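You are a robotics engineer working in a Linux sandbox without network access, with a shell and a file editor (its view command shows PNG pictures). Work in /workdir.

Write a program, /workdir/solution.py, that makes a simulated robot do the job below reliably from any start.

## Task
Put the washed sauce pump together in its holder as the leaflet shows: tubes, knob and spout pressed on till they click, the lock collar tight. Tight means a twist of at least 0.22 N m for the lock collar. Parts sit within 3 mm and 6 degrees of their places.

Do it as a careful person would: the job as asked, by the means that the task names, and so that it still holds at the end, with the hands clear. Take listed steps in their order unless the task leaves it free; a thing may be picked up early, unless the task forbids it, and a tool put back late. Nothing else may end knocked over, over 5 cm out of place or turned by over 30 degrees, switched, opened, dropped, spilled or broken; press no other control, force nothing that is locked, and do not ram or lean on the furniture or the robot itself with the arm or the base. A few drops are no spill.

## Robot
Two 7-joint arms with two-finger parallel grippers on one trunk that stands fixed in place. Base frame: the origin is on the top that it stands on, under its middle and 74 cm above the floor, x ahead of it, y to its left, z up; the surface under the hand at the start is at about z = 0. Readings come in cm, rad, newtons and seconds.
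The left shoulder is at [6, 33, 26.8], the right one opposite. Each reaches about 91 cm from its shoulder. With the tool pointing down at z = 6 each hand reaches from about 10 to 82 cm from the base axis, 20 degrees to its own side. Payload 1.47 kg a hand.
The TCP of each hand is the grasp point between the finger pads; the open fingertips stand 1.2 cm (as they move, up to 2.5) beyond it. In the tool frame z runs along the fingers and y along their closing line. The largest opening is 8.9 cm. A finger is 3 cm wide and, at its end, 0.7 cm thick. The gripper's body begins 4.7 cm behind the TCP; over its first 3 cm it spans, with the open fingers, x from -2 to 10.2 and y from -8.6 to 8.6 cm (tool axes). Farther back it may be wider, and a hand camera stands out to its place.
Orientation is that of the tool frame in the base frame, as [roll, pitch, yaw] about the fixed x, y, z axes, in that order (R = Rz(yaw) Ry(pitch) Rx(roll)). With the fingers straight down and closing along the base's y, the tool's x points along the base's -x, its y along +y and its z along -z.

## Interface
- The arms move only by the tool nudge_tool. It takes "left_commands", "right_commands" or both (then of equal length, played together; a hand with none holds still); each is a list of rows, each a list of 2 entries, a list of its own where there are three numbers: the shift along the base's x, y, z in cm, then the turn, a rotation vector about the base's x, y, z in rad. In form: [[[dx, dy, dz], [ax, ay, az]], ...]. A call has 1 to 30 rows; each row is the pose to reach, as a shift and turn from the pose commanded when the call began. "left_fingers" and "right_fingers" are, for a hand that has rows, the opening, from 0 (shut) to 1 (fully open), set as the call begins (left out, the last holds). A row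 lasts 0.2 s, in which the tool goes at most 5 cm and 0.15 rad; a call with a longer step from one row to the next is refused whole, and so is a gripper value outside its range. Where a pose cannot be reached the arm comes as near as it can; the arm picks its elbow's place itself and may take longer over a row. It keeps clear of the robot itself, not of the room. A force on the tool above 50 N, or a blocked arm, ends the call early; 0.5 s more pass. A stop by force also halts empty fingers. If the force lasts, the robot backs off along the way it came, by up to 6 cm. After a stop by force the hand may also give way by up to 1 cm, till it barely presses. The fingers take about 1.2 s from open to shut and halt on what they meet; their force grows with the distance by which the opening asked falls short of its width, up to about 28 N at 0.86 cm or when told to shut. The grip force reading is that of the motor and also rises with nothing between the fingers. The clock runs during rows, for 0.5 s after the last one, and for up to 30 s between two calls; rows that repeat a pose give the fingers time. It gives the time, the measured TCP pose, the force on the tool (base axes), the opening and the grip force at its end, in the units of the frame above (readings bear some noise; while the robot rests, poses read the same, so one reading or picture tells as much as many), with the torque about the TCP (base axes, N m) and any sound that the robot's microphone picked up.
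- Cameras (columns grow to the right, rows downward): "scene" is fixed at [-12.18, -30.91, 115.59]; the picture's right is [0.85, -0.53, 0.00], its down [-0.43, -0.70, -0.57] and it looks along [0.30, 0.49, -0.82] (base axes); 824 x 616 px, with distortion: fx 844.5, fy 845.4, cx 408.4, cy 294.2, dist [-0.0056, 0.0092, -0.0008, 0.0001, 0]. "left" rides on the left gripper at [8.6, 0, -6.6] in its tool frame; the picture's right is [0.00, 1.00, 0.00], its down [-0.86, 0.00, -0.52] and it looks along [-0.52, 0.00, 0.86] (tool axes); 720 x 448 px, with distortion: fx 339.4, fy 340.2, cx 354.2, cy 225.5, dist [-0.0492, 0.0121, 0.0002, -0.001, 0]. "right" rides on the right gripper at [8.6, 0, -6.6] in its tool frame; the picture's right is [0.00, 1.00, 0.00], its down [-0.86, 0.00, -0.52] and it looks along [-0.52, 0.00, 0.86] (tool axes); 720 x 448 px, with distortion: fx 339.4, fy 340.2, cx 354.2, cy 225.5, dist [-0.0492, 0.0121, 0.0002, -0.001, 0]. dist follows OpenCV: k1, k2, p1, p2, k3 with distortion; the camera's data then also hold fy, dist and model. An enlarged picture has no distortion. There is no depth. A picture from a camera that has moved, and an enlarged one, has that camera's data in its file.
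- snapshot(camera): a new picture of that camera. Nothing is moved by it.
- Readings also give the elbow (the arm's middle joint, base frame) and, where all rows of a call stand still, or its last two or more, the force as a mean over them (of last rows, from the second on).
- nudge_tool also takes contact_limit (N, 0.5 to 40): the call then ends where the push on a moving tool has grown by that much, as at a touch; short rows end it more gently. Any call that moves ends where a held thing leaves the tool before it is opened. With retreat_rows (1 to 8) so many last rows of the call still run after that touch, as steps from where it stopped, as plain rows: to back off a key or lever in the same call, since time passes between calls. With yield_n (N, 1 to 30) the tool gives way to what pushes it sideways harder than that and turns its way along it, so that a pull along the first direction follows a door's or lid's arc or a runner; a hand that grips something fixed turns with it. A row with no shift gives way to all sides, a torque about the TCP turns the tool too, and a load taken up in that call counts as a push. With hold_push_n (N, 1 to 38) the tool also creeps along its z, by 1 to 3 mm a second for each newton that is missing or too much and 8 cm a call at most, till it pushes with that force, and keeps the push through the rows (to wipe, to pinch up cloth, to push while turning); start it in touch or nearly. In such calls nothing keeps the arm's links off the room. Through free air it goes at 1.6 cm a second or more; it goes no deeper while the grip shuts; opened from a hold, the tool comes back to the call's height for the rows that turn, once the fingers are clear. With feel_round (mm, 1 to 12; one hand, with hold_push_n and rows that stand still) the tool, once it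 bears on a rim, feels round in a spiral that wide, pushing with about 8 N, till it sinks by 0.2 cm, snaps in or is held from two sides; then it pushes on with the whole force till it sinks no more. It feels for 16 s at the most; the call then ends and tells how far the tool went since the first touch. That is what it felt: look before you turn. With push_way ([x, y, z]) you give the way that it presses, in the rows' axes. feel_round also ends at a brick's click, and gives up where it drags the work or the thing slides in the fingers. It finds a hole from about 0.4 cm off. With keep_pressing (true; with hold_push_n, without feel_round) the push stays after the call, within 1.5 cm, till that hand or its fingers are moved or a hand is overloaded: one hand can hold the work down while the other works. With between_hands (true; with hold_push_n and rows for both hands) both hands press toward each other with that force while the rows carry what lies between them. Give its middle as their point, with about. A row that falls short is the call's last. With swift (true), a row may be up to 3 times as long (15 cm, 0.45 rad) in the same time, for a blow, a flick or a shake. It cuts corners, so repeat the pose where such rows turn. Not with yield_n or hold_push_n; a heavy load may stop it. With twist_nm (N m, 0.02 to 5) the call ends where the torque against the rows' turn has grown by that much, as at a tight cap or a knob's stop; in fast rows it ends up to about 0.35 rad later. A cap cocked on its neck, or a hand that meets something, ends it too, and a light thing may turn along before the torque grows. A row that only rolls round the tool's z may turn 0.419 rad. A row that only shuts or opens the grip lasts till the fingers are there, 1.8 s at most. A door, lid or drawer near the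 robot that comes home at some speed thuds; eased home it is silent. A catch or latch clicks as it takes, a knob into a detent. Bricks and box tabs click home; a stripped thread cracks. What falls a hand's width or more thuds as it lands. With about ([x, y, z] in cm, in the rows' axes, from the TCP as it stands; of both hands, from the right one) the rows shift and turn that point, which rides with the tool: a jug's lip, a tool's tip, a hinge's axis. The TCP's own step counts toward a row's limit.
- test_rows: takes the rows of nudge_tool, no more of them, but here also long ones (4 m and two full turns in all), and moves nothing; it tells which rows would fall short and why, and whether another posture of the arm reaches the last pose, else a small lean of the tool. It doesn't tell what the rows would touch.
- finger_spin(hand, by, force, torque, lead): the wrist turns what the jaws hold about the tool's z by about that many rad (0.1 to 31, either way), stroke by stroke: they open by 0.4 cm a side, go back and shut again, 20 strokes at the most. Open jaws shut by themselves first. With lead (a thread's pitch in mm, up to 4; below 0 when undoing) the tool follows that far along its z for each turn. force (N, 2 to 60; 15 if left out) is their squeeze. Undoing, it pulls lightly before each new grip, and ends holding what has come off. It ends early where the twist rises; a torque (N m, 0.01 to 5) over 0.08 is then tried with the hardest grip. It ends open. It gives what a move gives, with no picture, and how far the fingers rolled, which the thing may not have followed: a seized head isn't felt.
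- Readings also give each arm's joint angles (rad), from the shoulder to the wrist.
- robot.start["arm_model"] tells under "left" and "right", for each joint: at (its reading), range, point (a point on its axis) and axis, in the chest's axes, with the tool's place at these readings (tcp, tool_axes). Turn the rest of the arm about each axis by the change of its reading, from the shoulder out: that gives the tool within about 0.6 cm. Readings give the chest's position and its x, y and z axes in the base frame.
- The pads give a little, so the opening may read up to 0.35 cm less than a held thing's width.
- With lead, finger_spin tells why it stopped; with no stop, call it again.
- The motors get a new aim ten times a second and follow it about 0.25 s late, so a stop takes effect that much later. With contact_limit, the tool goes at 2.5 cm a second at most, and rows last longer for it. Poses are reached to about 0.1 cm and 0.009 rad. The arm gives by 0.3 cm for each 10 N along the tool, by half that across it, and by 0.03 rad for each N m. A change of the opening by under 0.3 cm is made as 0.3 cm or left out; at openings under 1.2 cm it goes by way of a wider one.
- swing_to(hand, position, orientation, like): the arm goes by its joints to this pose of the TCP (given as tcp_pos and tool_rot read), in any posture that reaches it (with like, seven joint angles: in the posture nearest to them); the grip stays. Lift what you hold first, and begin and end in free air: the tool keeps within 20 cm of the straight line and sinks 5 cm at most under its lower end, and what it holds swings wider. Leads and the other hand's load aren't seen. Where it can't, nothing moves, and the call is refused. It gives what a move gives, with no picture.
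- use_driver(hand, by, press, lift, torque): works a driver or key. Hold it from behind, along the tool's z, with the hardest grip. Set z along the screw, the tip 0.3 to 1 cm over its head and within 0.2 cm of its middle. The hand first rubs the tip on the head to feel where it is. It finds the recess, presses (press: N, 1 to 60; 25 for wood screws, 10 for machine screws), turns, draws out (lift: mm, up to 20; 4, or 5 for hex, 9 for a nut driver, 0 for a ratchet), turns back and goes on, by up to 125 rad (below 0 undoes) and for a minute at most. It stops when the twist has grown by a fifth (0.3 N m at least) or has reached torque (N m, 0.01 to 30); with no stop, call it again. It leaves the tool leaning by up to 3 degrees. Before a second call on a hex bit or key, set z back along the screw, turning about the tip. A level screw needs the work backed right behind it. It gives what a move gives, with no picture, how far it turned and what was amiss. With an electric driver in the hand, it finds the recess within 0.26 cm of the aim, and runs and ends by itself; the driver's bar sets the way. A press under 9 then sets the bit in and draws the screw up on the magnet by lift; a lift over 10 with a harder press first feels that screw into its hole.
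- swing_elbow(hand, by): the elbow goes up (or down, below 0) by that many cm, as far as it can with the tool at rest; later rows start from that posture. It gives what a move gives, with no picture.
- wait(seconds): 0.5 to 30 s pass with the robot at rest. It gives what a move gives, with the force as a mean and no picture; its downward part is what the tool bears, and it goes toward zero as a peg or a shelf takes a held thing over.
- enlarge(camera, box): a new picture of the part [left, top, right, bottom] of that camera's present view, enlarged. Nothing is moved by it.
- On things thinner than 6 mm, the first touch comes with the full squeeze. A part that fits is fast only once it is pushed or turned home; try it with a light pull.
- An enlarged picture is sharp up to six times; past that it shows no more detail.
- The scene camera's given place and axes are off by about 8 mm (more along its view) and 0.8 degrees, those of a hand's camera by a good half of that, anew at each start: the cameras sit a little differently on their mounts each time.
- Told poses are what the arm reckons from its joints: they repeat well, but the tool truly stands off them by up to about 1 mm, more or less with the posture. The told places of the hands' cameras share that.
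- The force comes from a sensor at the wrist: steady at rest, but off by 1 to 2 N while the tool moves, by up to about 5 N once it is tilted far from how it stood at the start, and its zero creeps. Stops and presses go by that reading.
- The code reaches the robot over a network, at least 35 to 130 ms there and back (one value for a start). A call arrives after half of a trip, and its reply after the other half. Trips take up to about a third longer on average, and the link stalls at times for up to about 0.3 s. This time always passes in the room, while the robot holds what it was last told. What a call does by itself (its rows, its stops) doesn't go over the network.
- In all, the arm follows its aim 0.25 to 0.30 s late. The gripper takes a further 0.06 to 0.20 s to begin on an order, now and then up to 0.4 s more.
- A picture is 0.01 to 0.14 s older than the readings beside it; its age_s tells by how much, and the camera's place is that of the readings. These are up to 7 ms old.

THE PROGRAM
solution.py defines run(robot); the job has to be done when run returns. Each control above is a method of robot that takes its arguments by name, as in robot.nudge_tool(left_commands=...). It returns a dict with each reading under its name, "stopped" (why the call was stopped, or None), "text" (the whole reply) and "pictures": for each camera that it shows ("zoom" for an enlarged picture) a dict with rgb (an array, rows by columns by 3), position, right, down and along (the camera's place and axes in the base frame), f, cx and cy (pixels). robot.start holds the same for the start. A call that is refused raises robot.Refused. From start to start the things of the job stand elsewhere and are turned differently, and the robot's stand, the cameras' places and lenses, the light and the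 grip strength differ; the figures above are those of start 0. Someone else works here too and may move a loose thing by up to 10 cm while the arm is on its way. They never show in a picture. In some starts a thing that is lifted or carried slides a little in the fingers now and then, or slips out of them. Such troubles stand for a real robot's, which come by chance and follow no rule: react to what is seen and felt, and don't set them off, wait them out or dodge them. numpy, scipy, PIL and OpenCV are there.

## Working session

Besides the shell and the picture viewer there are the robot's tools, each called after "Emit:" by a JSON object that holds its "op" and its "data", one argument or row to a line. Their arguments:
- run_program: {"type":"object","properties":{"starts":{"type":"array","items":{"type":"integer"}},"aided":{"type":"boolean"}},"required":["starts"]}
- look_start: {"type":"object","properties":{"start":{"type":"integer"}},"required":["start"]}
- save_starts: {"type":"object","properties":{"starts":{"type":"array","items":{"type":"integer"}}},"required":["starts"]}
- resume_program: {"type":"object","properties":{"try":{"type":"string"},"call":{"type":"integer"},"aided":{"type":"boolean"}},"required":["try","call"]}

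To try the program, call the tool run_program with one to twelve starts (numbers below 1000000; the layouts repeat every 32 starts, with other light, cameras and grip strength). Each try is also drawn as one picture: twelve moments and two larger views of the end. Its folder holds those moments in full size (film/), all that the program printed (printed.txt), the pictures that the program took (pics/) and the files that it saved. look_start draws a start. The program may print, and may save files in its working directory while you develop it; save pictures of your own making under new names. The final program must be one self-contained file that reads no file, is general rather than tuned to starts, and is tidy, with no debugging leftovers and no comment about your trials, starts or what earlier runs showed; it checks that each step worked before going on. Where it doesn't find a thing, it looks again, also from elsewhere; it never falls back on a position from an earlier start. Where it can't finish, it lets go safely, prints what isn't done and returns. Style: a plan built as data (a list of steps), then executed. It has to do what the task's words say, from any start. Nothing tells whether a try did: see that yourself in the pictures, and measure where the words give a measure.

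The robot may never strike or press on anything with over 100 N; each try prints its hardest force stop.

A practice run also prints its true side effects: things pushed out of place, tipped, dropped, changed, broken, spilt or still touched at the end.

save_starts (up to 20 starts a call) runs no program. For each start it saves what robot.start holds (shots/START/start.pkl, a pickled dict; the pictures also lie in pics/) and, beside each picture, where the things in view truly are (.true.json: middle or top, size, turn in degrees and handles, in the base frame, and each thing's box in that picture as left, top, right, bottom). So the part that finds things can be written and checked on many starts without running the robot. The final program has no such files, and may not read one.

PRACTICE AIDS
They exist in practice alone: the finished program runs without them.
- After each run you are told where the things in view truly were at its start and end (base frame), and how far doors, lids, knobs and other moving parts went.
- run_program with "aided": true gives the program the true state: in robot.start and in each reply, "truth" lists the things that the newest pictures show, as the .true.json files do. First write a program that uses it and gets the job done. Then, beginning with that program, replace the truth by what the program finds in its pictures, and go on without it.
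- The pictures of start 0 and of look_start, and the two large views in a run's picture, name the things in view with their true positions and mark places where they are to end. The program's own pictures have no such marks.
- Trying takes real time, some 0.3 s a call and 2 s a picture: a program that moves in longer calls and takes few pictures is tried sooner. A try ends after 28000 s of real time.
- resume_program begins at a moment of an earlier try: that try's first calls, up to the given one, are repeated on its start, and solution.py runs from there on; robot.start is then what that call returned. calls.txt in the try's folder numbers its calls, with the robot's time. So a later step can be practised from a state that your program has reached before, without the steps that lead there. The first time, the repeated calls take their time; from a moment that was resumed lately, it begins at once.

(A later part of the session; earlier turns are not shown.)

```bash
cd /workdir && cat src/d_vision.py
```

```text
# ---------------------------------------------------------------- pictures

SLANTS = 8          # edges are sorted into so many directions
CELL = 4            # pixels to a cell of the maps of colours and of what is in the way


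def ramp(value, low, high):
    return np.clip((value - low) / (high - low), 0, 1)


def colour_maps(rgb):
    """For each colour, how well each pixel fits it (0 to 1), with the table taken as white."""
    image = cv2.resize(rgb, None, fx=0.5, fy=0.5, interpolation=cv2.INTER_AREA).astype(np.float32) + 4
    pale = image[-largest(-image) > 0.72 * largest(image)]
    pale = pale[pale[:, 1] >= np.percentile(pale[:, 1], 35)] if len(pale) else np.full((1, 3), 200)
    image /= np.median(pale, 0)
    light = largest(image)
    r, g, b = np.moveaxis(image, 2, 0) / (light + 0.08)
    maps = {"red": ramp(r - np.maximum(g, b), 0.15, 0.35), "green": ramp(g - np.maximum(r, b), 0.06, 0.2),
            "yellow": ramp(np.minimum(r, g) - b, 0.06, 0.16) * ramp(light, 0.45, 0.7),
            "blue": ramp(b - r, 0.17, 0.35)}
    maps["steel"] = 1 - np.maximum.reduce(list(maps.values()))
    maps.update({name: cv2.dilate(maps[name], np.ones((2, 2))) for name in ("red", "green", "yellow")})
    maps["black"] = maps["steel"] * ramp(light, 0.8, 0.6)
    return {name: (255 * fits).astype(np.uint8) for name, fits in maps.items()}


def edge_maps(image):
    """For each direction and then for any, how many quarter pixels each pixel lies from such an edge."""
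    dx, dy = (cv2.Sobel(image, cv2.CV_16S, *order) for order in ((1, 0), (0, 1)))
    best = (dx.astype(np.float32) ** 2 + dy.astype(np.float32) ** 2).argmax(2)[..., None]
    dx, dy = (np.take_along_axis(d, best, 2)[..., 0] for d in (dx, dy))
    floor = max(3.5 * np.median(np.hypot(dx, dy)), 0.11 * np.median(image))
    edges = cv2.Canny(dx, dy, floor, 1.8 * floor, L2gradient=True) > 0
    slant = np.arctan2(dx, -dy) * SLANTS / np.pi
    maps = [~edges | (np.abs((slant - k + SLANTS / 2) % SLANTS - SLANTS / 2) > 0.85) for k in range(SLANTS)] + [~edges]
    return np.array([(4 * cv2.distanceTransform(m.astype(np.uint8), cv2.DIST_L2, 3).clip(0, 63)).astype(np.uint8)
                     for m in maps])


def camera_pose(picture):
    axes = Rotation.from_matrix(np.transpose([picture[name] for name in ("right", "down", "along")]))
    return pose(picture["position"], axes.as_matrix())


class View:
    """A picture, made ready for matching shapes to it; balls (x, y, z, radius) stand for the robot."""

    def __init__(self, picture, mount_error, balls):
        rgb = np.ascontiguousarray(picture["rgb"])
        self.size = np.array(rgb.shape[1::-1])
        self.f, self.centre = np.array([picture["f"], picture.get("fy", picture["f"])]), (picture["cx"], picture["cy"])
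        if picture.get("dist") is not None:
            K = np.array([[self.f[0], 0, self.centre[0]], [0, self.f[1], self.centre[1]], [0, 0, 1]])
            rgb = cv2.undistort(rgb, K, np.array(picture["dist"], float))
        self.told, self.mount_error = camera_pose(picture), mount_error
        self.balls, self.fingers, self.tool = balls, [], None
        self.image = cv2.GaussianBlur(rgb, (0, 0), 0.8)
        self.colours, self.edges = colour_maps(rgb), edge_maps(self.image)
        busy = cv2.blur((self.edges[SLANTS] < 4).astype(np.float32), (2 * round(self.f[0] / 90) + 1,) * 2)[::2, ::2]
        self.colours["coil"] = (self.colours["steel"] * ramp(busy, 0.1, 0.3)).astype(np.uint8)
        self.drawn, self.ranges = {}, None

    @property
    def camera(self):
        return self.told @ self.mount_error

    def pixels(self, points):
        """For points in the camera's frame, their pixels and whether they lie in the picture."""
        depth = np.maximum(points[..., 2], 1)
        u, v = (points[..., k] / depth * float(self.f[k]) + float(self.centre[k]) for k in (0, 1))
        return u, v, (points[..., 2] > 1) & (u > 1) & (v > 1) & (u < self.size[0] - 3) & (v < self.size[1] - 3)

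    def robot_ranges(self, rays, limit=np.inf):
        """How many of their lengths rays from the camera go until they meet the robot."""
        eye, lengths = self.camera[:3, 3], np.linalg.norm(rays, axis=1)
        ways, radii = (self.balls[:, :3] - eye).astype(np.float32), self.balls[:, 3].astype(np.float32)
        along = unit(rays).astype(np.float32) @ ways.T
        hit = (along > 0) & (np.sum(ways ** 2, 1) - along ** 2 < radii ** 2)
        met = np.where(hit, along - radii / 2, np.inf).min(1, initial=np.inf) / lengths
        return np.min([met] + [thing.trace(eye, rays, limit) for thing in self.fingers], 0)

    def draw(self, things):
        """Notes how far off the robot and these things are in each cell of the picture."""
        v, u = np.mgrid[CELL / 2:self.size[1] + CELL / 2:CELL, CELL / 2:self.size[0] + CELL / 2:CELL]
        rays = np.c_[(np.c_[u.ravel(), v.ravel()] - self.centre) / self.f, np.ones(u.size)] @ self.camera[:3, :3].T
        drawn, self.drawn = self.drawn, {}
        for thing in (None, *things):
            key = thing and (thing.kind, thing.T.tobytes(), self.mount_error.tobytes())
            if key not in drawn:
                ranges = thing.trace(self.camera[:3, 3], rays) if thing else self.robot_ranges(rays)
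                drawn[key] = ranges.astype(np.float16)
            self.drawn[key] = drawn[key]
        self.ranges = np.min(list(self.drawn.values()), 0).astype(np.float32).reshape(u.shape)

    def sample(self, points):
        """For points in the camera's frame, their whole pixels and whether they can be seen."""
        u, v, seen = self.pixels(points)
        u, v = ((w + 0.5).astype(np.int32) * seen for w in (u, v))
        return u, v, seen & (points[..., 2] < self.ranges.take(v // CELL * self.ranges.shape[1] + u // CELL) + 0.4)

    def evidence(self, shape, poses, tolerance, count):
        """For poses of a shape: the sum and the weight of the votes of its edges, and of its colours."""
        relative = (inverse(self.camera) @ poses).astype(np.float32)
        R, origin = relative[:, :3, :3], relative[:, None, :3, 3]
        places, tangents, facing = shape.outline(-(origin @ R)[:, 0], count)
        places, tangents = apply(relative, places), tangents @ np.swapaxes(R, 1, 2)
        u, v, seen = self.sample(places)
        du, dv = (tangents[..., k] - places[..., k] / np.maximum(places[..., 2], 1) * tangents[..., 2] for k in (0, 1))
        slant = np.rint(np.arctan2(dv, du) * (SLANTS / np.pi)).astype(np.int32)
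        width = 4 * np.hypot(1.2, tolerance * self.f[0] / np.maximum(origin[..., 2], 5), dtype=np.float32)
        pixel, area = v * int(self.size[0]) + u, int(self.size.prod())
        along, across = (1 / (1 + (self.edges.take((slant + k & SLANTS - 1) * area + pixel) / width) ** 2)
                         for k in (0, SLANTS // 2))
        weight = (seen & facing) * np.minimum(np.abs(du) + np.abs(dv), 1)
        votes = [(weight * (along - 0.35 * across)).sum(1), weight.sum(1), 0, 0]
        for colour, points in shape.paints:
            u, v, seen = self.sample(apply(relative, points))
            votes[2] += (self.colours[colour][v // 2, u // 2] * seen).sum(1) / 255
            votes[3] += seen.sum(1)
        return np.array(np.broadcast_arrays(*votes))

    def outline(self, thing, others):
        """The places and tangents of those edge points of a thing that are in sight, in its own frame."""
        camera = self.camera
        eye = camera[:3, 3]
        places, tangents, seen = (found[0] for found in thing.shape.outline(local(thing.T, eye)[None]))
        rays = apply(thing.T, places) - eye
        seen &= self.pixels(rays @ camera[:3, :3])[2]
        seen &= np.abs(np.sum(unit(rays) * (tangents @ thing.T[:3, :3].T), 1)) < 0.95
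        seen[seen] = self.robot_ranges(rays[seen], 1) > 1
        for other in (thing, *others) if seen.any() else ():
            seen[seen] = other.trace(eye, rays[seen], 1) > 1
        return places[seen], tangents[seen]

    def offsets(self, places, tangents, span):
        """For edge points: the direction across the edge, how far off that way (within about span)
        the picture has an edge, how clear that is, and the size of a pixel there."""
        camera = self.camera
        across = unit(np.cross(places - camera[:3, 3], tangents))
        pixel = local(camera, places)[:, 2] / self.f[0]
        reach = np.hypot(span, 1.5 * pixel)
        marks = np.linspace(-2, 2, 1 + 2 * int(np.clip(np.mean(2.5 * reach / pixel), 5, 40)))
        lines = places[:, None] + (reach[:, None] * marks)[..., None] * across[:, None]
        profile = 0
        for along in (-0.07, 0, 0.07):
            u, v, _ = self.pixels(local(camera, lines + along * tangents[:, None]).astype(np.float32))
            profile += cv2.remap(self.image, u, v, cv2.INTER_LINEAR, borderMode=cv2.BORDER_REPLICATE) / 3
        slope = np.linalg.norm(np.gradient(profile, marks[1] - marks[0], axis=1), axis=2) * (pixel / reach)[:, None]
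        left, middle, right = slope[:, :-2], slope[:, 1:-1], slope[:, 2:]
        faint = (2.5 + 0.028 * profile[:, 1:-1, 1]) * max(1, 0.5 + 2.5 * span)
        clearness = (middle >= np.maximum(left, right)) * middle ** 2 / (middle ** 2 + faint ** 2)
        peak = np.arange(len(places)), (clearness * np.exp(-marks[1:-1] ** 2 / 2)).argmax(1)
        between = 0.5 * (left - right)[peak] / np.minimum((left - 2 * middle + right)[peak], -1e-6)
        offset = reach * (marks[1:-1][peak[1]] + between.clip(-0.5, 0.5) * (marks[1] - marks[0]))
        return across, offset, clearness[peak], pixel


def nudged(T, twist, about):
    return shifted(turned(T, twist[..., 3:], about), twist[..., :3])


def fit(thing, views, slack, span, others=(), axes=np.eye(3), pivot=None, mount_slack=0.0):
    """Moves a thing so that its edges lie on those of the pictures; gives the share of them that do.

    slack is how far it is expected to shift along and turn about the given axes.  With
    mount_slack the error of the camera's mount, which the views share, is fitted as well."""
    start, mount = thing.T, views[0].mount_error.copy()
    pivot = thing.middle if pivot is None else pivot
    scales, x = np.r_[slack, np.broadcast_to(mount_slack, 6)], np.zeros(12)
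    spans = np.geomspace(span, 0.05, 3 + int(np.log2(span / 0.05)))
    for span in spans:
        if span in spans[[0, -2]]:
            outlines = [(view, *view.outline(thing, others)) for view in views]
        rows = [np.zeros((0, 15))]
        for view, places, tangents in (outline for outline in outlines if len(outline[1])):
            places = apply(thing.T, places)
            across, offset, clearness, pixel = view.offsets(places, tangents @ thing.T[:3, :3].T, span)
            eye, R = view.camera[:3, 3], view.camera[:3, :3]
            rows.append(np.c_[across @ axes, np.cross(places - pivot, across) @ axes, -across @ R,
                              -np.cross(places - eye, across) @ R, offset, clearness, np.hypot(0.02, 0.5 * pixel)])
        rows = np.concatenate(rows)
        J, (offset, clearness, noise) = rows[:, :12] * scales, rows[:, 12:].T
        step = np.zeros(12)
        for _ in range(4):
            weight = 0.15 * clearness / noise ** 2 / (1 + ((offset - J @ step) / np.hypot(span / 2, noise)) ** 2) ** 2
            step = np.linalg.solve(J.T * weight @ J + np.eye(12), J.T * weight @ offset - x)
        x += step
        twists = (x * scales).reshape(4, 3)
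        thing.T = nudged(start, (twists[:2] @ axes.T).ravel(), pivot)
        views[0].mount_error[:] = mount @ pose(twists[2], rotation(twists[3]))
    return np.sum(clearness / (1 + ((offset - J @ step) / (2 * noise)) ** 4)) / (len(rows) + 5)


def fit_swivelled(thing, *arguments):
    """Like fit, but the spout, which turns easily about its hub, is tried from several turns."""
    turns = steps(-0.24, 0.24, 0.06) if thing.kind == "spout" else [0.0]
    tries = [Thing(thing.kind, thing.T @ pose(axes=spin(turn))) for turn in turns]
    qualities = [fit(tried, *arguments) for tried in tries]
    thing.T = tries[np.argmax(qualities)].T
    return max(qualities)


# ---------------------------------------------------------------- finding things

# The ways in which a part can lie on the table, as turns about its x and then about y (degrees).
RESTS = {
    "ball": ((0, 0),), "barrel": ((0, 0), (0, 87), (0, 180)), "tube": ((0, 0), (0, 93), (0, 180)),
    "spring": ((0, 0), (0, 90)), "plunger": ((0, 0), (0, 96)), "cover": ((0, 0),),
    "collar": ((0, 0), (0, 90), (0, 180)), "ring": ((0, 0), (0, 90)),
    "knob": ((0, 0), (0, 63), (0, 90), (0, 180)), "spout": ((0, 0), (90, 9), (-90, 9), (180, 4)),
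}


def rests(kind):
    """The poses in which a part lies on the table, with the middle of its main solid over the origin."""
    shape = SHAPES[kind]
    axes = Rotation.from_euler("xy", RESTS[kind], degrees=True).as_matrix()
    core = (shape.solids[0].low + shape.solids[0].high) / 2
    return pose(-(axes @ core) * [1, 1, 0] - apply(pose(axes=axes), shape.skin(0.3))[..., 2].min(1)[:, None] * UP, axes)


def match(shape, poses, views, tolerance, count, doubt=0.04):
    """How well the pictures show a shape at each of these poses (0 to 1); doubt weighs what is out of sight."""
    votes, middles = np.zeros((4, len(poses))), apply(poses, shape.middle[None])[:, 0]
    for view in views:
        u, v, _ = view.pixels(points := local(view.camera, middles))
        margin = 0.5 * shape.reach * view.f[0] / points[:, 2].clip(3)
        within = np.flatnonzero((points[:, 2] > 3) & (np.abs(np.c_[u, v] - view.size / 2)
                                                     < view.size / 2 + margin[:, None]).all(1))
        for chunk in np.array_split(within, 1 + len(within) * count // 30000) if len(within) else ():
            votes[:, chunk] += view.evidence(shape, poses[chunk], tolerance, count)
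    doubt *= np.sqrt(len(views))
    colour = votes[2] / (votes[3] + doubt * 16) if shape.paints else 1
    count = min(count, shape.edge_count)
    return votes[0] / (votes[1] + doubt * count) * (0.15 + 0.85 * colour ** 2)


def hints(colour, points, views):
    """For points, the share of the views that show that colour and an edge close by."""
    votes, seeing = np.zeros(len(points)), np.zeros(len(points))
    for view in views:
        u, v, seen = view.sample(seen_as := local(view.camera, points))
        width = view.f[0] / np.median(seen_as[seen, 2]) if seen.any() else 1
        near = cv2.dilate(view.colours[colour], np.ones((int(0.5 * width) + 1,) * 2))[v // 2, u // 2] / 255
        votes += seen * near * (view.edges[SLANTS, v, u] < min(250, 4 * 1.7 * width))
        seeing += seen
    return votes / (seeing + 0.2)


def distinct(kind, poses, scores, count, apart):
    """The best poses that differ from each other."""
    ends = {"ball": [], "ring": [], "spring": [], "cover": [(4, 0, 0)], "spout": [(4, 0, 0), (0, 0, 0)]}
    marks = apply(poses, np.array([SHAPES[kind].middle, *ends.get(kind, [(0, 0, 0)])])).reshape(len(poses), -1)
    chosen, left = [], np.argsort(-scores)[:100 * count]
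    while len(left) and len(chosen) < count:
        chosen.append(left[0])
        left = left[np.linalg.norm(marks[left] - marks[left[0]], axis=1) > apart]
    return poses[chosen]


def climb(kind, poses, rate, spread, freedom=np.ones(6)):
    """The few best poses that random steps, ever smaller, lead to from the best of these."""
    shape = SHAPES[kind]
    poses = distinct(kind, poses, rate(poses, 0.8 * spread, 36), 70, 2 * spread)
    freedom = freedom / np.repeat([1, max(0.8 * shape.reach, 2.5)], 3)
    for keep in (50, 36, 24, 16, 10, 7, 5, 4):
        twists = RANDOM.normal(size=(len(poses), 36, 6)) * RANDOM.uniform(0.2, 1.2, (len(poses), 36, 1))
        twists[:, 0] = 0
        tries = nudged(poses[:, None], spread * freedom * twists, apply(poses, shape.middle[None]))
        scores = rate(tries.reshape(-1, 4, 4), 0.7 * spread, 110).reshape(len(poses), -1)
        poses = distinct(kind, tries[np.arange(len(poses)), scores.argmax(1)], scores.max(1), keep, 0.8)
        spread *= 0.78
    return poses


def place_fixture(kind, views, middles, yaws, spread, blur):
    """The likeliest pose of a thing that stands flat on the table, in views that disagree by about blur."""
    def rate(poses, tolerance, count):
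        return match(SHAPES[kind], poses, views, max(tolerance, blur), 2 * count, doubt=0.8)

    guesses = pose(middles[:, None], spin(yaws)).reshape(-1, 4, 4) @ pose(-SHAPES[kind].middle * [1, 1, 0])
    poses = climb(kind, guesses, rate, spread, np.array([1, 1, 0, 0, 0, 1]))
    return Thing(kind, poses[0]), rate(poses[:1], blur, 200)[0]


def first_guesses(kind, views, region, reliefs):
    """Poses of a part, lying in each of its ways, wherever in the region the pictures hint at it."""
    shape, guesses = SHAPES[kind], []
    core = (shape.solids[0].low + shape.solids[0].high) / 2
    spots = region(np.clip(0.2 * shape.reach, 0.45, 1.0))
    tops = [relief.top(spots, 0.8).clip(None, 3)[:, None] for relief in reliefs]
    places = np.r_[spots + tops[0] * UP, (spots + tops[1] * UP)[(tops[1] > tops[0] + 0.3)[:, 0]]]
    for rest in rests(kind):
        likely = places[hints(shape.solids[0].colour, places + apply(rest, core[None]), views) > 0.5]
        turns = spin(ROUND if kind in ("cover", "spout") or 0.1 < lean(rest) < 3 else ROUND[:1])
        level = (pose(likely[:, None], turns) @ rest).reshape(-1, 4, 4)
        leaning = level[RANDOM.integers(len(level), size=min(8 * len(level), 6000))] if len(level) else level
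        twists = RANDOM.normal((0, 0, 0.3, 0, 0, 0), (0.3, 0.3, 0.4, 0.35, 0.35, 0.1), (len(leaning), 6))
        guesses += [level, nudged(leaning, twists, apply(leaning, core[None])[:, 0])]
    return np.concatenate(guesses)


def search(kind, views, region, fixed, others):
    """The likeliest place of a part in a region, and a score for it (0 to 1).

    fixed are the things that it may lie on but not under, others the rest of the known things."""
    shape, ground, everything = SHAPES[kind], Relief(fixed), Relief(fixed + others)
    hull = scatter(shape.skin(0.3), 40)
    inner = shape.middle + 0.8 * (hull - shape.middle)
    for view in views:
        view.draw(fixed + others)

    def rate(poses, tolerance, count):
        scores = match(shape, poses, views, tolerance, count)
        best = np.argsort(-scores)[:6000]
        points, middles = apply(poses[best], hull), apply(poses[best], shape.middle[None])[:, 0]
        sunk, afloat = -ground.gap(points, 0.1) - 0.2 - tolerance, everything.gap(points, 0.4) - 0.2
        faults = 0.06 * sunk.clip(0, 5) + 0.04 * afloat.clip(0)
        for other in others:
            apart = np.linalg.norm(middles - other.middle, axis=1)
            near = np.flatnonzero(apart < shape.reach + other.shape.reach)
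            inside = other.shape.depth(local(other.T, apply(poses[best[near]], inner))) > -0.1
            faults[near] += 0.5 * inside.mean(1) + (apart[near] < 0.9) * (other.kind == kind)
        rated = np.full(len(poses), -9.0)
        rated[best] = scores[best] - faults
        return rated

    guesses = first_guesses(kind, views, region, (ground, everything))
    if not len(guesses):
        return None, 0
    poses = climb(kind, guesses, rate, np.clip(0.15 * shape.reach, 0.45, 0.75))
    scores = rate(poses, 0.07, 300)
    things = [Thing(kind, T) for T in poses[scores >= scores.max() - 0.12]]
    qualities = np.array([refine(thing, views, everything, fixed + others) for thing in things])
    scores = (rate(np.array([thing.T for thing in things]), 0.06, 400) + qualities) / 2
    return things[scores.argmax()], scores.max()


def clash(thing, others):
    """How deep a thing reaches into others."""
    points = thing.points(0.3)
    return max(other.shape.depth(local(other.T, points)).max() for other in others)


def refine(thing, views, relief, others, span=0.2):
    """Fits a lying part to the pictures: flat on the table or the rack, unless they show it to be propped up."""
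    free, turn = Thing(thing.kind, thing.T), 0.25 / max(thing.shape.reach, 2.5)
    best = fit(free, views, [span, span, 0.2, turn, turn, turn], span, others)
    sunk = -free.points(0.3)[:, 2].min()
    if sunk > 0.1:
        sight = np.mean([view.camera[:3, 3] for view in views], 0) - free.middle
        free.T = shifted(free.T, sunk * (sight / sight[2] if len(views) == 1 else UP))
        best = fit(free, views, [span, span, 0, turn / 2, turn / 2, turn], span, others)
    if thing.kind == "ball":
        free.T = pose(free.middle - free.shape.middle)
    thing.T, ways = free.T, rests(thing.kind)
    up = free.T[2, :3]
    if thing.kind in ("cover", "spout"):
        ups = ways[:, 2, :3]
    else:
        ups = ways[:, 2, :3] @ spin(azimuth(-up)).T
    nearest = ups[np.argmax(ups @ up)]
    level = Thing(thing.kind, turned(free.T, tipping(free.T[:3, :3] @ nearest, UP), free.middle))
    lowest = level.points(0.3)[:, 2].min()
    floor = min((0, RACK), key=lambda z: abs(z - lowest))
    if abs(lowest - floor) < 0.45 and nearest @ up > 0.98:
        level.T = shifted(level.T, (floor - lowest) * UP)
        quality = fit(level, views, [span, span, 0, 0, 0, turn], span, others)
        points = level.points(0.3)
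        likely = (np.abs(relief.top(points, 0.3) - floor).max() < 0.1
                  or np.abs(points - free.points(0.3))[:, 2].max() < 0.22)
        if (quality > best - (0.2 if likely else 0.05) and relief.gap(points, 0.1) < 0.9
                and clash(level, others) < max(0.25, clash(free, others) + 0.1)):
            thing.T, best = level.T, quality
    thing.T = shifted(thing.T, max(0, -thing.points(0.3)[:, 2].min()) * UP)
    return best
```

```bash
cd /workdir && cat src/e_scene.py
```

```text
# ---------------------------------------------------------------- what stands where

# Where each part's lower end lies in the finished pump, in the foot's frame.
SEATS = {"ball 1": (*BIG, 2.65), "ball 2": (*SMALL, 2.65), "barrel": (*BIG, 2.6), "tube": (*SMALL, 2.6),
         "spring": (*BIG, 4.1), "plunger": (*BIG, 8.6), "cover": (0, 0, 10.5), "collar": (*BIG, 11.4),
         "ring 1": (*BIG, 13.0), "ring 2": (*BIG, 14.2), "knob": (*BIG, 17.45), "spout": (*SMALL, 13.25)}
# The order in which parts are looked for, and the least score at which each counts as found.
WANTED = {"cover": 0.42, "knob": 0.4, "spout": 0.42, "plunger": 0.32, "barrel": 0.42, "tube": 0.42,
          "ring 1": 0.3, "ring 2": 0.3, "ball 1": 0.35, "ball 2": 0.35, "collar": 0.45, "spring": 0.45}
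# Where the hand stops to look over the table: x, y and yaw (degrees) in the station's frame.
SURVEY = ((16, 28, 180), (-5.4, 20, 180), (-5.4, 0, 180), (-5.4, -20, 180), (16, -28, 180), (3, -10, -90),
          (13.4, -20, 0), (-7, -20, 0), (13.4, 0, 0), (-7, 20, 0), (13.4, 20, 0), (3, 18, 90))
SECOND_SURVEY = ((24, 32, 180), (4, 34, 135), (-14, 30, 180), (-14, 8, 135), (-14, -12, 180), (0, -32, -135),
                 (20, -34, -135), (22, -26, -45), (4, -32, 0), (-14, -10, -45), (8, 10, 45), (20, 30, 45))
SURVEY_HEIGHT = 31.0
TABLE = ((-36, -39.5), (34, 38.5))          # the corners of this job's part of the table
NEAR_EDGE = -4.5                            # nothing lies nearer to the robot's edge of the table than this x
LEAFLET_RANGE = ((25, -18), (36, 8))        # where the leaflet's middle may stand
WORK_ROOM = (7.5, 9.0)                      # so far round the foot's middle the hand needs room
TUBE_PEG = (14.5, 16, RACK)
CUP, CUP_BORE = np.array([(6.5, 16, 2.3)]), 1.55        # the middle of the rim of the rack's cup
MOUNT_SLACK = (0.4, 0.4, 0.8, 0.01, 0.01, 0.01)


def kind_of(name):
    return name.split()[0]


def grid(low, high, spacing):
    return np.stack(np.meshgrid(*(steps(a, b, spacing) for a, b in zip(low, high)), 0.0), -1).reshape(-1, 3)


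class Scene:
    """What is known of the things on the table, and the looking that keeps it so."""

    def __init__(self, rig):
        self.rig = rig
        self.station = self.foot = None
        self.leaflets = []
        self.parts, self.built = {}, set()
        self.unfound = Counter()    # how often each part was looked for in vain since it was last in the hand
        self.stale = False          # whether something may have moved since the last survey

    @property
    def arm(self):
        return self.rig.working

    # -- things

    def fixtures(self):
        return [self.station, self.foot, Thing("neighbour", self.station.T), Thing("mast", pose()), *self.leaflets]

    def things(self, without=None):
        return self.fixtures() + [part for part in self.parts.values() if part is not without]

    def loose(self):
        return [name for name in self.parts if name not in self.built]

    def seat(self, name):
        return self.foot.T @ pose(SEATS[name], spin(-np.pi / 2))

    def pump(self, before=None):
        """The parts of the finished pump, or those that are built in before a given one."""
        names = itertools.takewhile(lambda name: name != before, SEATS)
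        return [Thing(kind_of(name), self.seat(name)) for name in names]

    def lying_on(self, part):
        """The names of the loose parts that lie over this one."""
        own, found = Relief([part]), []
        for name in self.loose():
            other = self.parts[name]
            if other is not part and np.linalg.norm(other.middle - part.middle) < other.shape.reach + part.shape.reach:
                points = other.points(0.3)
                heights = own.top(points, 0.1)
                if np.sum(heights > 0) > 3 and np.mean((points[:, 2] - heights)[heights > 0]) > 0:
                    found.append(name)
        return found

    def crowds_the_foot(self, part):
        """Whether a part lies on the foot, or stands where the hand has to go."""
        x, y, z = np.abs(local(self.foot.T, part.points(0.5))).T
        return np.any(((x < WORK_ROOM[0]) & (y < WORK_ROOM[1]) & (z > 3.8)) | ((x < 3) & (y < 5.5)))

    def lies_in_cup(self, part):
        x, y, z = part.middle - apply(self.station.T, CUP)[0]
        return part.kind == "ball" and np.hypot(x, y) < CUP_BORE and z < 0.3

    def lose(self, name):
        self.parts.pop(name, None)
        self.built.discard(name)
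        self.stale = True

    # -- pictures

    def view(self, picture, own=True):
        """A picture of the working hand's camera, or of another, with the robot as it stands."""
        arms = [np.c_[arm.balls(arm.joints[None])[0], arm.radii][(arm.link < 6) | (arm is not self.arm) | (not own)]
                for arm in self.rig.arms]
        view = View(picture, self.arm.mount_error if own else np.eye(4), np.concatenate(arms + [POLE_BALLS]))
        if own:
            view.tool = view.told @ inverse(self.arm.mount)
            view.fingers = [Thing(finger_shape(round(self.arm.width, 1)), view.tool)]
        return view

    def picture(self, *things, margin=1.2):
        """A new picture of the hand's camera, enlarged round the given points if there are any."""
        self.rig.call("wait", seconds=0.5)
        arm, lens = self.arm, self.rig.first_pictures[self.arm.side]
        if things:
            points = local(arm.tool @ arm.mount @ arm.mount_error, np.concatenate(things))
            depth, size = points[:, 2:].clip(3), np.array(lens["rgb"].shape[1::-1]) - 1
            pixels = lens["f"] * points[:, :2] / depth + (lens["cx"], lens["cy"])
            low = (pixels - lens["f"] * margin / depth).min(0).clip(0, size)
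            high = (pixels + lens["f"] * margin / depth).max(0).clip(0, size)
            half = size / 2 * max(((high - low) / size).max(), 0.25)
            middle = ((low + high) / 2).clip(half, size - half)
            if half[0] < 0.45 * size[0]:
                box = np.r_[middle - half, middle + half].round().astype(int).tolist()
                return self.view(self.rig.call("enlarge", camera=arm.side, box=box)["pictures"]["zoom"])
        return self.view(self.rig.call("snapshot", camera=arm.side)["pictures"][arm.side])

    def tour(self, stops):
        """Pictures from those of the survey's stops that the hand can reach."""
        arm, relief, views = self.arm, Relief(self.things()), []
        for x, y, yaw in stops:
            k = arm.polar(self.station.T @ pose((x, y, SURVEY_HEIGHT), downward(np.radians(yaw)))[None])
            k[:, [0, 3]] = k[:, [0, 3]].clip([29, -2.7], [62, 2.7])
            if arm.go(arm.from_polar(k)[0], relief, floor=SURVEY_HEIGHT - 4, opening=WIDEST):
                views.append(self.picture())
        return views

    # -- finding the fixtures

    def place_station(self, views, middles, yaws):
        for view in views:
            view.draw([])
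        plates, score = place_fixture("plates", views, middles, yaws, 1.6, 1.0)
        self.station, self.foot = Thing("station", plates.T), Thing("foot", plates.T)
        return score

    def find_station(self):
        """Finds the blue holder and rack roughly, in pictures taken from where the robot stands."""
        pictures = [self.rig.call("snapshot", camera=name)["pictures"][name] for name in ("scene", "left", "right")]
        score = self.place_station([self.view(picture, own=False) for picture in pictures],
                                   grid((10, -40), (60, 70), 2.0), ROUND)
        (x0, y0), (x1, y1) = LEAFLET_RANGE
        self.leaflets = [Thing("leaflet", self.station.T @ pose((x - SHAPES["leaflet"].middle[0], y, 0)))
                         for x in (x0 + 3, x1 - 3) for y in (y0, y1)]
        return score > 0.04

    def fit_mount(self, views):
        """Fits the error of the camera's mount to a survey; gives the station's pose as that shows it."""
        arm, fits = self.arm, []
        for depth in (0, 1.2, -1.2):
            arm.mount_error[:] = pose((0, 0, depth))
            plates = Thing("plates", self.station.T)
            for span in (2.0, 0.6):
                quality = fit(plates, views, [1, 1, 0, 0, 0, 0.05], span, mount_slack=MOUNT_SLACK)
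            fits.append((quality, plates.T, arm.mount_error.copy()))
        quality, station, arm.mount_error[:] = max(fits, key=lambda found: found[0])
        arm.calibrated = quality > 0.62
        return station

    def calibrate(self, views):
        """Fits the station, the error of the camera's mount and the leaflet to the pictures of a survey."""
        first = Thing("plates", self.station.T)
        self.place_station(views, first.middle * [1, 1, 0] + grid((-4, -4), (4, 4), 1.0),
                           azimuth(first.T[:3, 0]) + steps(-0.15, 0.15, 0.05))
        self.station.T = self.foot.T = self.fit_mount(views)
        for view in views:
            view.draw([self.station])
        leaflet, score = place_fixture("leaflet", views, apply(self.station.T, grid(*LEAFLET_RANGE, 0.8)),
                                       azimuth(self.station.T[:3, 0]) + steps(-0.16, 0.16, 0.03), 0.7, 0.2)
        if score > 0.1:
            self.leaflets = [leaflet]
        return self.arm.calibrated

    # -- finding the parts

    def spots(self, spacing):
        """Points of the table where a part may lie."""
        spots = apply(self.station.T, grid(*TABLE, spacing))
        return spots[(spots[:, 0] > NEAR_EDGE) & (Relief(self.fixtures() + self.bases()).top(spots, 0.1) < 5)]

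    def bases(self, kind="base"):
        return [Thing(kind, pose(arm.shoulder * [1, 1, 0])) for arm in self.rig.arms]

    def shown(self, part, views):
        """How well the pictures show a part where it is taken to be (0 to 1), and how much of it is in sight."""
        others = self.things(without=part)
        sight = sum(len(view.outline(part, others)[0]) for view in views) / part.shape.edge_count
        for view in views:
            view.draw(others)
        quality = fit(Thing(part.kind, part.T), views, np.zeros(6), 0.05, others)
        return (quality + match(part.shape, part.T[None], views, 0.06, 400)[0]) / 2, sight

    def least_score(self, name):
        """The score at which a part counts as seen: the lower, the longer it has been missed."""
        return WANTED[name] * max(0.88 ** self.unfound[name], 0.55)

    def take_stock(self, views):
        """Forgets the parts that a survey does not show where they were, and looks for all that are missing."""
        for name in self.loose():
            part, others = self.parts[name], self.things(without=self.parts[name])
            score, sight = self.shown(part, views)
            if sight > 0.4 and score < WANTED[name] + 0.2:
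                refine(part, views, Relief(others), others, span=0.3)
                if self.shown(part, views)[0] < self.least_score(name):
                    self.lose(name)
        tube = Thing("tube", self.station.T @ pose(TUBE_PEG))
        if "tube" not in self.parts and fit(tube, views, [0.2, 0.2, 0, 0.02, 0.02, 0], 0.2, self.fixtures()) > 0.45:
            self.parts["tube"] = tube
        for name in (name for name in WANTED if name not in self.parts):
            fixed = self.fixtures() + self.bases() + [self.parts[built] for built in self.built if built != "cover"]
            part, score = search(kind_of(name), views, self.spots, fixed, list(self.parts.values()))
            if score > self.least_score(name):
                self.parts[name] = part
            else:
                self.unfound[name] += 1
        self.stale = False

    def look_closely(self, name):
        """Brings a loose part's pose up to date from a new picture."""
        part = self.parts[name]
        view, others = self.picture(part.points(1.0)), self.things(without=part)
        refine(part, [view], Relief(others), others, span=0.3)
        score, sight = self.shown(part, [view])
        if sight > 0.08 and score < 0.75 * self.least_score(name):
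            self.lose(name)
            raise Trouble(f"the {part.kind} is not where it was")

    def measure_load(self, view, slack):
        """Fits the thing in the hand to a picture, with slack in tool axes; False if it does not fit."""
        load, grip = self.arm.load, apply(view.tool, (tip(self.arm.width) - 0.6) * UP[None])[0]
        held = Thing(load.kind, view.tool @ load.T)
        quality = fit_swivelled(held, [view], slack, max(slack[:3]), self.things(), view.tool[:3, :3], grip)
        if quality > 0.35:
            load.T = inverse(view.tool) @ held.T
        return quality > 0.35
```

```bash
cd /workdir && sed -n 1,260p src/f_handling.py
```

```text
# ---------------------------------------------------------------- taking and setting down

@dataclass
class Grasp:
    """A way to take a part: the tool's pose in the part's frame, the width held and the opening to come with."""
    T: np.ndarray
    width: float
    opening: float


# How each part is held when it is built in: its width there, and the point (x, z) between the fingertips.
FITTING = {"ball": (1.3, 0, 0.25), "barrel": (3.6, 0, 8.0), "tube": (1.6, 0, 8.0), "spring": (2.5, 0, 3.2),
           "plunger": (1.0, 0, 7.2), "cover": (5.6, 2, 0.2), "collar": (4.7, 0, 0.5), "ring": (2.6, 0, 0.25),
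           "knob": (3.8, 0, 1.1), "spout": (2.8, 0, 0.9)}
# Where a part can be held to be moved, the best place first: its width, and a point (x, z) between the pads.
HOLDS = {
    "ball": ((1.3, 0, 0.65),),
    "barrel": tuple((3.6, 0, z) for z in (9.2, 5.0, 4.0, 2.4, 0.9)),
    "tube": (*((1.6, 0, z) for z in (9.8, 5.0, 11.3, 3.5)), (2.8, 0, 1.0)),
    "spring": ((2.5, 0, 3.3), (2.5, 0, 2.25)),
    "plunger": (*((1.0, 0, z) for z in (7.5, 5.5, 4.0, 9.2, 2.5)), (2.9, 0, 0.7)),
    "cover": tuple((5.6, x, 0.6) for x in (0, 2, -2, 4, -4)),
    "collar": ((4.7, 0, 1.1), (4.7, 0, 0.5)),
    "ring": ((2.6, 0, 0.8),),
    "knob": ((3.8, 0, 2.0), (2.2, 0, 0.7)),
    "spout": ((2.8, 0, 2.0), (2.8, 0, 0.9)),
}
KEYED = ("cover", "spout")          # the parts that are not round
TWO_ENDED = ("spring", "ring")      # the parts that have no top and bottom
SQUAT = ("ring", "collar", "knob", "spout")     # the parts that may be let go a little over the table
# The cover can also be pinched lengthwise, with a finger's corner in its big hole: middle (x) and width.
PINCHES = ((-4.87, 2.26), (2.87, 6.26))
# Where on the pad an anchor may lie (across, back from the tip), and what that costs.
PAD_SPOTS = ((0, 1.2, 0), (0, 0.7, 0.2), (0, 0.4, 0.4), (0.7, 0.7, 0.6), (-0.7, 0.7, 0.6), (0.8, 0.4, 1.0),
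             (-0.8, 0.4, 1.0), (1.2, 0.3, 2.0), (-1.2, 0.3, 2.0))
# How far each finger opens, the margin round the gripper, and what that costs.
CLEARANCES = ((1.0, 1.2, 0), (0.9, 0.6, 0.4), (0.6, 0.4, 1.0), (0.35, 0.2, 2.5))
FREE_RANGE = ((-17, -34, 0), (17, 35, 2 * np.pi))       # where parts may be set down: x, y, yaw in the station's frame
CUP_OPENINGS = (2.1, 1.75, 1.4)       # the fingers shut in these stages as their corners sink into the rack's cup
STEEPEST = np.radians(64)
EASY = 2.6          # a grasp that costs less has room to spare
SQUEEZE = 1.0       # so far under a part's width the fingers are told to shut
SHOVE = 6.0         # so far a part is pushed where no grasp fits
BY_A_BASE = 11.0    # a part that lies nearer to an arm's axis leaves the hand little room
EMPTY_FLOOR = 12.0  # the empty hand crosses the table no lower than this


def end_for_end(kind):
    return turned(pose(), [0, np.pi, 0], SHAPES[kind].middle)


def pinches(middle, width):
    """Tool poses in the cover's frame that put the fingers' corners into its thickness, on its centre line."""
    pitches = np.radians([22, 30, 40, 50, -22, -30, -40, -50])
    axes = downward(np.array([-np.pi / 2, np.pi / 2]))[:, None] @ rotation(np.outer(pitches, [0, 1, 0]))
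    corners = np.c_[-1.6 * np.sign(pitches), 0 * pitches, 0 * pitches + tip(width)]
    aside = (0.6 / np.tan(2 * pitches) * [[1], [-1]])[..., None] * [0, 1, 0]
    return pose((middle, 0, 0.17) + aside - (axes @ corners[..., None])[..., 0], axes).reshape(-1, 4, 4)


def cup_pinches(rim):
    """Tool poses that hold the fingers' corners just over a cup's rim, where they can sink deepest into it."""
    pitches = np.array([0.7, 0.55, -0.55])
    corners = np.c_[-1.5 * np.sign(pitches), 0 * pitches, 0 * pitches + tip(CUP_OPENINGS[0])]
    aside = np.c_[-0.8 * np.sign(pitches) * np.cos(2 * pitches), 0 * pitches, 0 * pitches - 0.6]
    tools = pose(aside, rotation(np.outer(pitches, [0, 1, 0]))) @ pose(-corners)
    return (pose(rim, downward(ROUND))[:, None] @ tools).reshape(-1, 4, 4)


def fouls(shape, grasps, width):
    """For grasps, whether the fingers would shut on or beside an edge that stands out beyond the width."""
    x, y, z = np.abs(apply(inverse(grasps), shape.creases[:, 0]) - (tip(width) - 3) * UP).T
    return ((x < 1.75) & (y > width / 2 + 0.1) & (y < width / 2 + 1.7) & (z < 3.3)).any(0)


@functools.cache
def grasp_tables(kind, fitting):
    """The ways to hold a part: for each, the width held, tool poses in the part's frame and their costs."""
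    if fitting and kind != "ball":
        (width, x, z), yaws = FITTING[kind], ROUND[:1] if kind in KEYED else ROUND
        return [(width, pose((x, 0, z + tip(width)), downward(yaws)), 0 * yaws)]
    yaws = ROUND[::12] if kind == "cover" else ROUND
    axes = (downward(yaws)[:, None] @ rotation(np.outer(ROUND, [0, 1, 0]))).reshape(-1, 3, 3)
    tables = {}
    for (rank, (width, x, z)), (across, back, cost) in itertools.product(enumerate(HOLDS[kind]), PAD_SPOTS):
        grasps = pose((x, 0, z) - axes @ (across, 0, tip(width) - back), axes)
        grasps = grasps[~fouls(SHAPES[kind], grasps, width) & (back < 0.5 or kind != "ball")]
        grasps = np.r_[grasps, end_for_end(kind) @ grasps] if kind in TWO_ENDED else grasps
        tables.setdefault(width, []).append((grasps, np.full(len(grasps), 0.1 * rank + cost)))
    return ([(width, *map(np.concatenate, zip(*found))) for width, found in tables.items()]
            + [(width, pinches(middle, width), 1.0) for middle, width in PINCHES if kind == "cover"])


def levelled(part):
    """The pose of a round part spun about its own axis so that its y axis is level."""
    if part.kind == "ball":
        return pose(part.middle - part.shape.middle)
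    if part.kind in KEYED:
        return part.T
    T = part.T @ end_for_end(part.kind) if part.kind in TWO_ENDED and lean(part.T) > 2 else part.T
    axis = T[:3, 2]
    return pose(T[:3, 3], rotation(tipping(UP, axis)) @ spin(azimuth(axis) if 0.4 < lean(T) < 2.7 else 0.0))


def is_upright(part):
    return lean(levelled(part)) < 0.06


def lift_needed(tools, hand):
    """For tool poses, how much higher the gripper has to be to stay over the table; endless if it leans too far."""
    fingers, body = ((tools[..., 2, :3] @ corners_of(points).T).min(-1) + tools[..., 2, 3]
                     for points in (hand.fingers, hand.body))
    steep = (np.pi - lean(tools) < STEEPEST) & (np.abs(tools[..., 2, 1]) < 0.55)
    return np.where(steep, np.maximum(0.14 - fingers, 0.8 - body).clip(0), np.inf)


def landings(kind, grasps, width):
    """For grasps, the best way to set the part down, upright if that can be: its cost, its pose at
    the origin, and how far over the table it has to be let go."""
    ways = rests(kind)
    costs = np.where(lean(ways) < 0.1, 0, 3 + 4 * lean(ways))
    if kind in TWO_ENDED:
        ways, costs = np.r_[ways, ways @ end_for_end(kind)], np.r_[costs, costs]
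    spins = np.pi / 2 - azimuth(grasps[:, :3, 1]) + [[0], [np.pi]]
    ways = (ways[:, None, None] @ pose(axes=spin(spins * (kind not in KEYED)))).reshape(2 * len(ways), -1, 4, 4)
    tools = ways @ grasps
    lifts = lift_needed(tools, Hand(width))
    costs = (np.repeat(costs, 2)[:, None] + 1.5 * (np.pi - lean(tools)) + 3 * np.abs(tools[..., 2, 1])
             + 1.2 * lifts + (lifts > 0))
    costs[lifts > (1.7 if kind in SQUAT else 0)] = np.inf
    best = costs.argmin(0), np.arange(len(grasps))
    return costs[best], ways[best], lifts[best]


def alike(tools, tool):
    return np.linalg.norm((tools - tool) * [2, 2, 2, 1], axis=(-2, -1)) < 1.5


def clear_grasps(part, fitting, obstacles, failed):
    """The grasps that the gripper has room for, each after its cost; tool poses like the failed ones cost more."""
    own, others, found = Relief([part]), Relief(obstacles), []
    for width, grasps, costs in grasp_tables(part.kind, fitting):
        tools, shut = part.T @ grasps, Hand(width)
        costs = costs + 1.5 * (np.pi - lean(tools)) + 6 * np.abs(tools[:, 2, 1])
        costs += sum(3 * alike(tools, tool) for tool in failed)
        keep = np.flatnonzero(lift_needed(tools, shut) == 0)
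        keep = keep[shut.clears(others, tools[keep], 0.1)]
        keep = keep[part.shape.depth(apply(grasps[keep], shut.fingers)).max(1, initial=0) < 0.07]
        if len(keep) and not fitting:
            costs[keep] += landings(part.kind, grasps[keep], width)[0]
            keep = keep[costs[keep] < np.inf]
        for gap, margin, cost in CLEARANCES:
            hand = Hand(width + 2 * gap)
            fits = hand.clears(others, tools[keep], margin)
            fits[fits] = hand.clears(own, tools[keep[fits]], 0.2)
            found += [(costs[k] + cost, Grasp(grasps[k], width, width + 2 * gap)) for k in keep[fits]]
            keep = keep[~fits]
    return found


def clear_shoves(part, obstacles, count=8000):
    """Ways to push a part toward open ground with the shut fingers: cost, and the first and last tool pose."""
    others, hand, points, ways = Relief(obstacles), Hand(0.0), part.points(0.3), spin(ROUND)[:, :, 0]
    lanes = points + steps(0, SHOVE, 0.5)[:, None, None] * ways[:, None, None]
    free = np.flatnonzero(others.gap(lanes, 0.1).min(1) > min(0, others.gap(points, 0.1)) - 0.15)
    if not len(free):
        return []
    chosen, aims = RANDOM.choice(free, count), RANDOM.choice(points, count) - 0.5 * UP
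    room, rear, ways = others.distance(lanes[:, -1]).min(1)[chosen], (points @ ways.T).min(0)[chosen], ways[chosen]
    tilts = rotation(RANDOM.normal(0, 0.45, (count, 3)) * [1, 1, 0])
    tools = pose(axes=tilts @ downward(RANDOM.uniform(0, 2 * np.pi, count)))
    corners = apply(tools, corners_of(hand.fingers))
    behind = np.sum(aims * ways, 1) - rear + RANDOM.uniform(0.8, 3, count)
    tools = shifted(tools, aims - behind[:, None] * ways - corners[np.arange(count), corners[..., 2].argmin(1)])
    costs = (0.5 * (5 - room).clip(0) + 1.5 * (np.pi - lean(tools)) + aims[:, 2] - points[:, 2].min()
             + 2 * np.abs(np.cross(aims - part.middle, ways)[:, 2]) / part.shape.reach)
    keep = np.flatnonzero(lift_needed(shifted(tools, -0.1 * UP), hand) == 0)
    for along in steps(0, SHOVE + 1.5, 0.6):
        keep = keep[hand.clears(others, shifted(tools[keep], along * ways[keep]), 0.3)]
    keep = keep[hand.clears(Relief([part]), tools[keep], 0.3)]
    return [(costs[k], (tools[k], shifted(tools[k], (SHOVE + 1.5) * ways[k]))) for k in keep]


class Handler:
    """Takes parts up and sets them down."""

    def __init__(self, scene):
        self.scene, self.rig = scene, scene.rig
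        self.holding = None         # the name of the part in the hand
        self.failed = []            # the tool poses of grasps that have not worked

    @property
    def arm(self):
        return self.rig.working

    # -- planning

    def reachable(self, options, tool_of, relief):
        """Those of the options (cost, choice) whose tool pose the arm reaches, the cheapest first."""
        options = sorted(options, key=lambda option: option[0])
        for first in range(0, len(options), 120):
            tools = np.array([tool_of(choice) for _, choice in options[first:first + 120]])
            costs = self.arm.approaches(tools, relief)[0]
            yield from sorted(((cost + 0.5 * effort, choice) for (cost, choice), effort in zip(options[first:], costs)
                               if effort < np.inf), key=lambda option: option[0])

    def remoteness(self, spots):
        """How awkward it is for the working hand and for the left one, which builds, to be at these spots."""
        strains = [0.3 * (np.abs(arm.distance(spots) - 41) - 13).clip(0) for arm in {self.arm, self.rig.left}]
        return sum(strains) + 0.2 * (24 - self.rig.right.distance(spots)).clip(0)

    def suits_right_arm(self, part):
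        """Whether a part lies too near the left arm's base or too far from it, where the right arm may get at it."""
        left, right = (arm.distance(part.middle) for arm in self.rig.arms)
        return self.arm is self.rig.left and not REACH[0] < left < REACH[1] and REACH[0] < right < REACH[1] + 10

    def grasps(self, part, fitting, obstacles):
        part.T = levelled(part)
        found = clear_grasps(part, fitting, obstacles, self.failed)
        if found and any(arm.distance(part.middle) < BY_A_BASE for arm in self.rig.arms):
            found = self.straddling(part, found, Relief(obstacles + self.scene.bases()))
        return self.reachable(found, lambda grasp: part.T @ grasp.T, Relief(obstacles + [part]))

    def straddling(self, part, found, relief):
        """Grasps beside an arm's base, where those are best for which wide open fingers come down clear of it."""
        tools = np.array([part.T @ grasp.T for _, grasp in found])
        fits = Hand(WIDEST).clears(Relief(self.scene.bases("berth")), tools, 0.2)
        for opening in steps(2.0, WIDEST, 1.2):
            fits[fits] = Hand(opening).clears(relief, tools[fits], 0.2)
        return [(cost, Grasp(grasp.T, grasp.width, WIDEST)) if clear else (cost + 5, grasp)
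                for (cost, grasp), clear in zip(found, fits)]

    def cheapest(self, part, fitting, obstacles):
        return next(self.grasps(part, fitting, obstacles), (np.inf,))[0]

    def shoves(self, part):
        others = self.scene.things(without=part) + self.scene.bases("berth")
        shoves = [(cost + self.remoteness(ends[1][:3, 3]), ends) for cost, ends in clear_shoves(part, others)]
        return self.reachable(shoves, lambda ends: ends[0], Relief(others))

    def free_places(self, part, grasp):
        """Poses for a part at free spots of the table where the arm can set it down with this grasp."""
        scene = self.scene
        things = scene.things(without=part) + scene.pump() + scene.bases()
        relief, (_, (resting,), (lift,)) = Relief(things), landings(part.kind, grasp.T[None], grasp.width)
        resting = shifted(resting, -Thing(part.kind, resting).middle * [1, 1, 0])
        marks = RANDOM.uniform(*FREE_RANGE, (4000, 3))
        places = scene.station.T @ pose(marks * [1, 1, 0], spin(marks[:, 2])) @ resting
        outlines, spots = apply(places, scatter(part.shape.skin(0.3), 24)), places[:, :3, 3]
        room = relief.distance(outlines).min(1)
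        costs = (0.5 * (6 - room).clip(0) + self.remoteness(spots) + RANDOM.uniform(0, 0.7, len(room))
                 + 0.15 * (17 - np.linalg.norm(marks[:, :2], axis=1)).clip(0)
                 + 0.12 * (np.abs(marks[:, 1]) - 24).clip(0) + 0.015 * np.linalg.norm(spots - part.middle, axis=1))
        fits = (room > 1.8) & (largest(np.abs(local(scene.station.T, outlines)) - (*WORK_ROOM, 99)).min(1) > 0.5)
        fits[fits] = Hand(grasp.width + 1.6).clears(relief, shifted(places[fits] @ grasp.T, (lift + 0.3) * UP), 0.8)
        return (place for _, place in self.reachable(zip(costs[fits], places[fits]),
                                                     lambda place: shifted(place @ grasp.T, lift * UP), relief))
```

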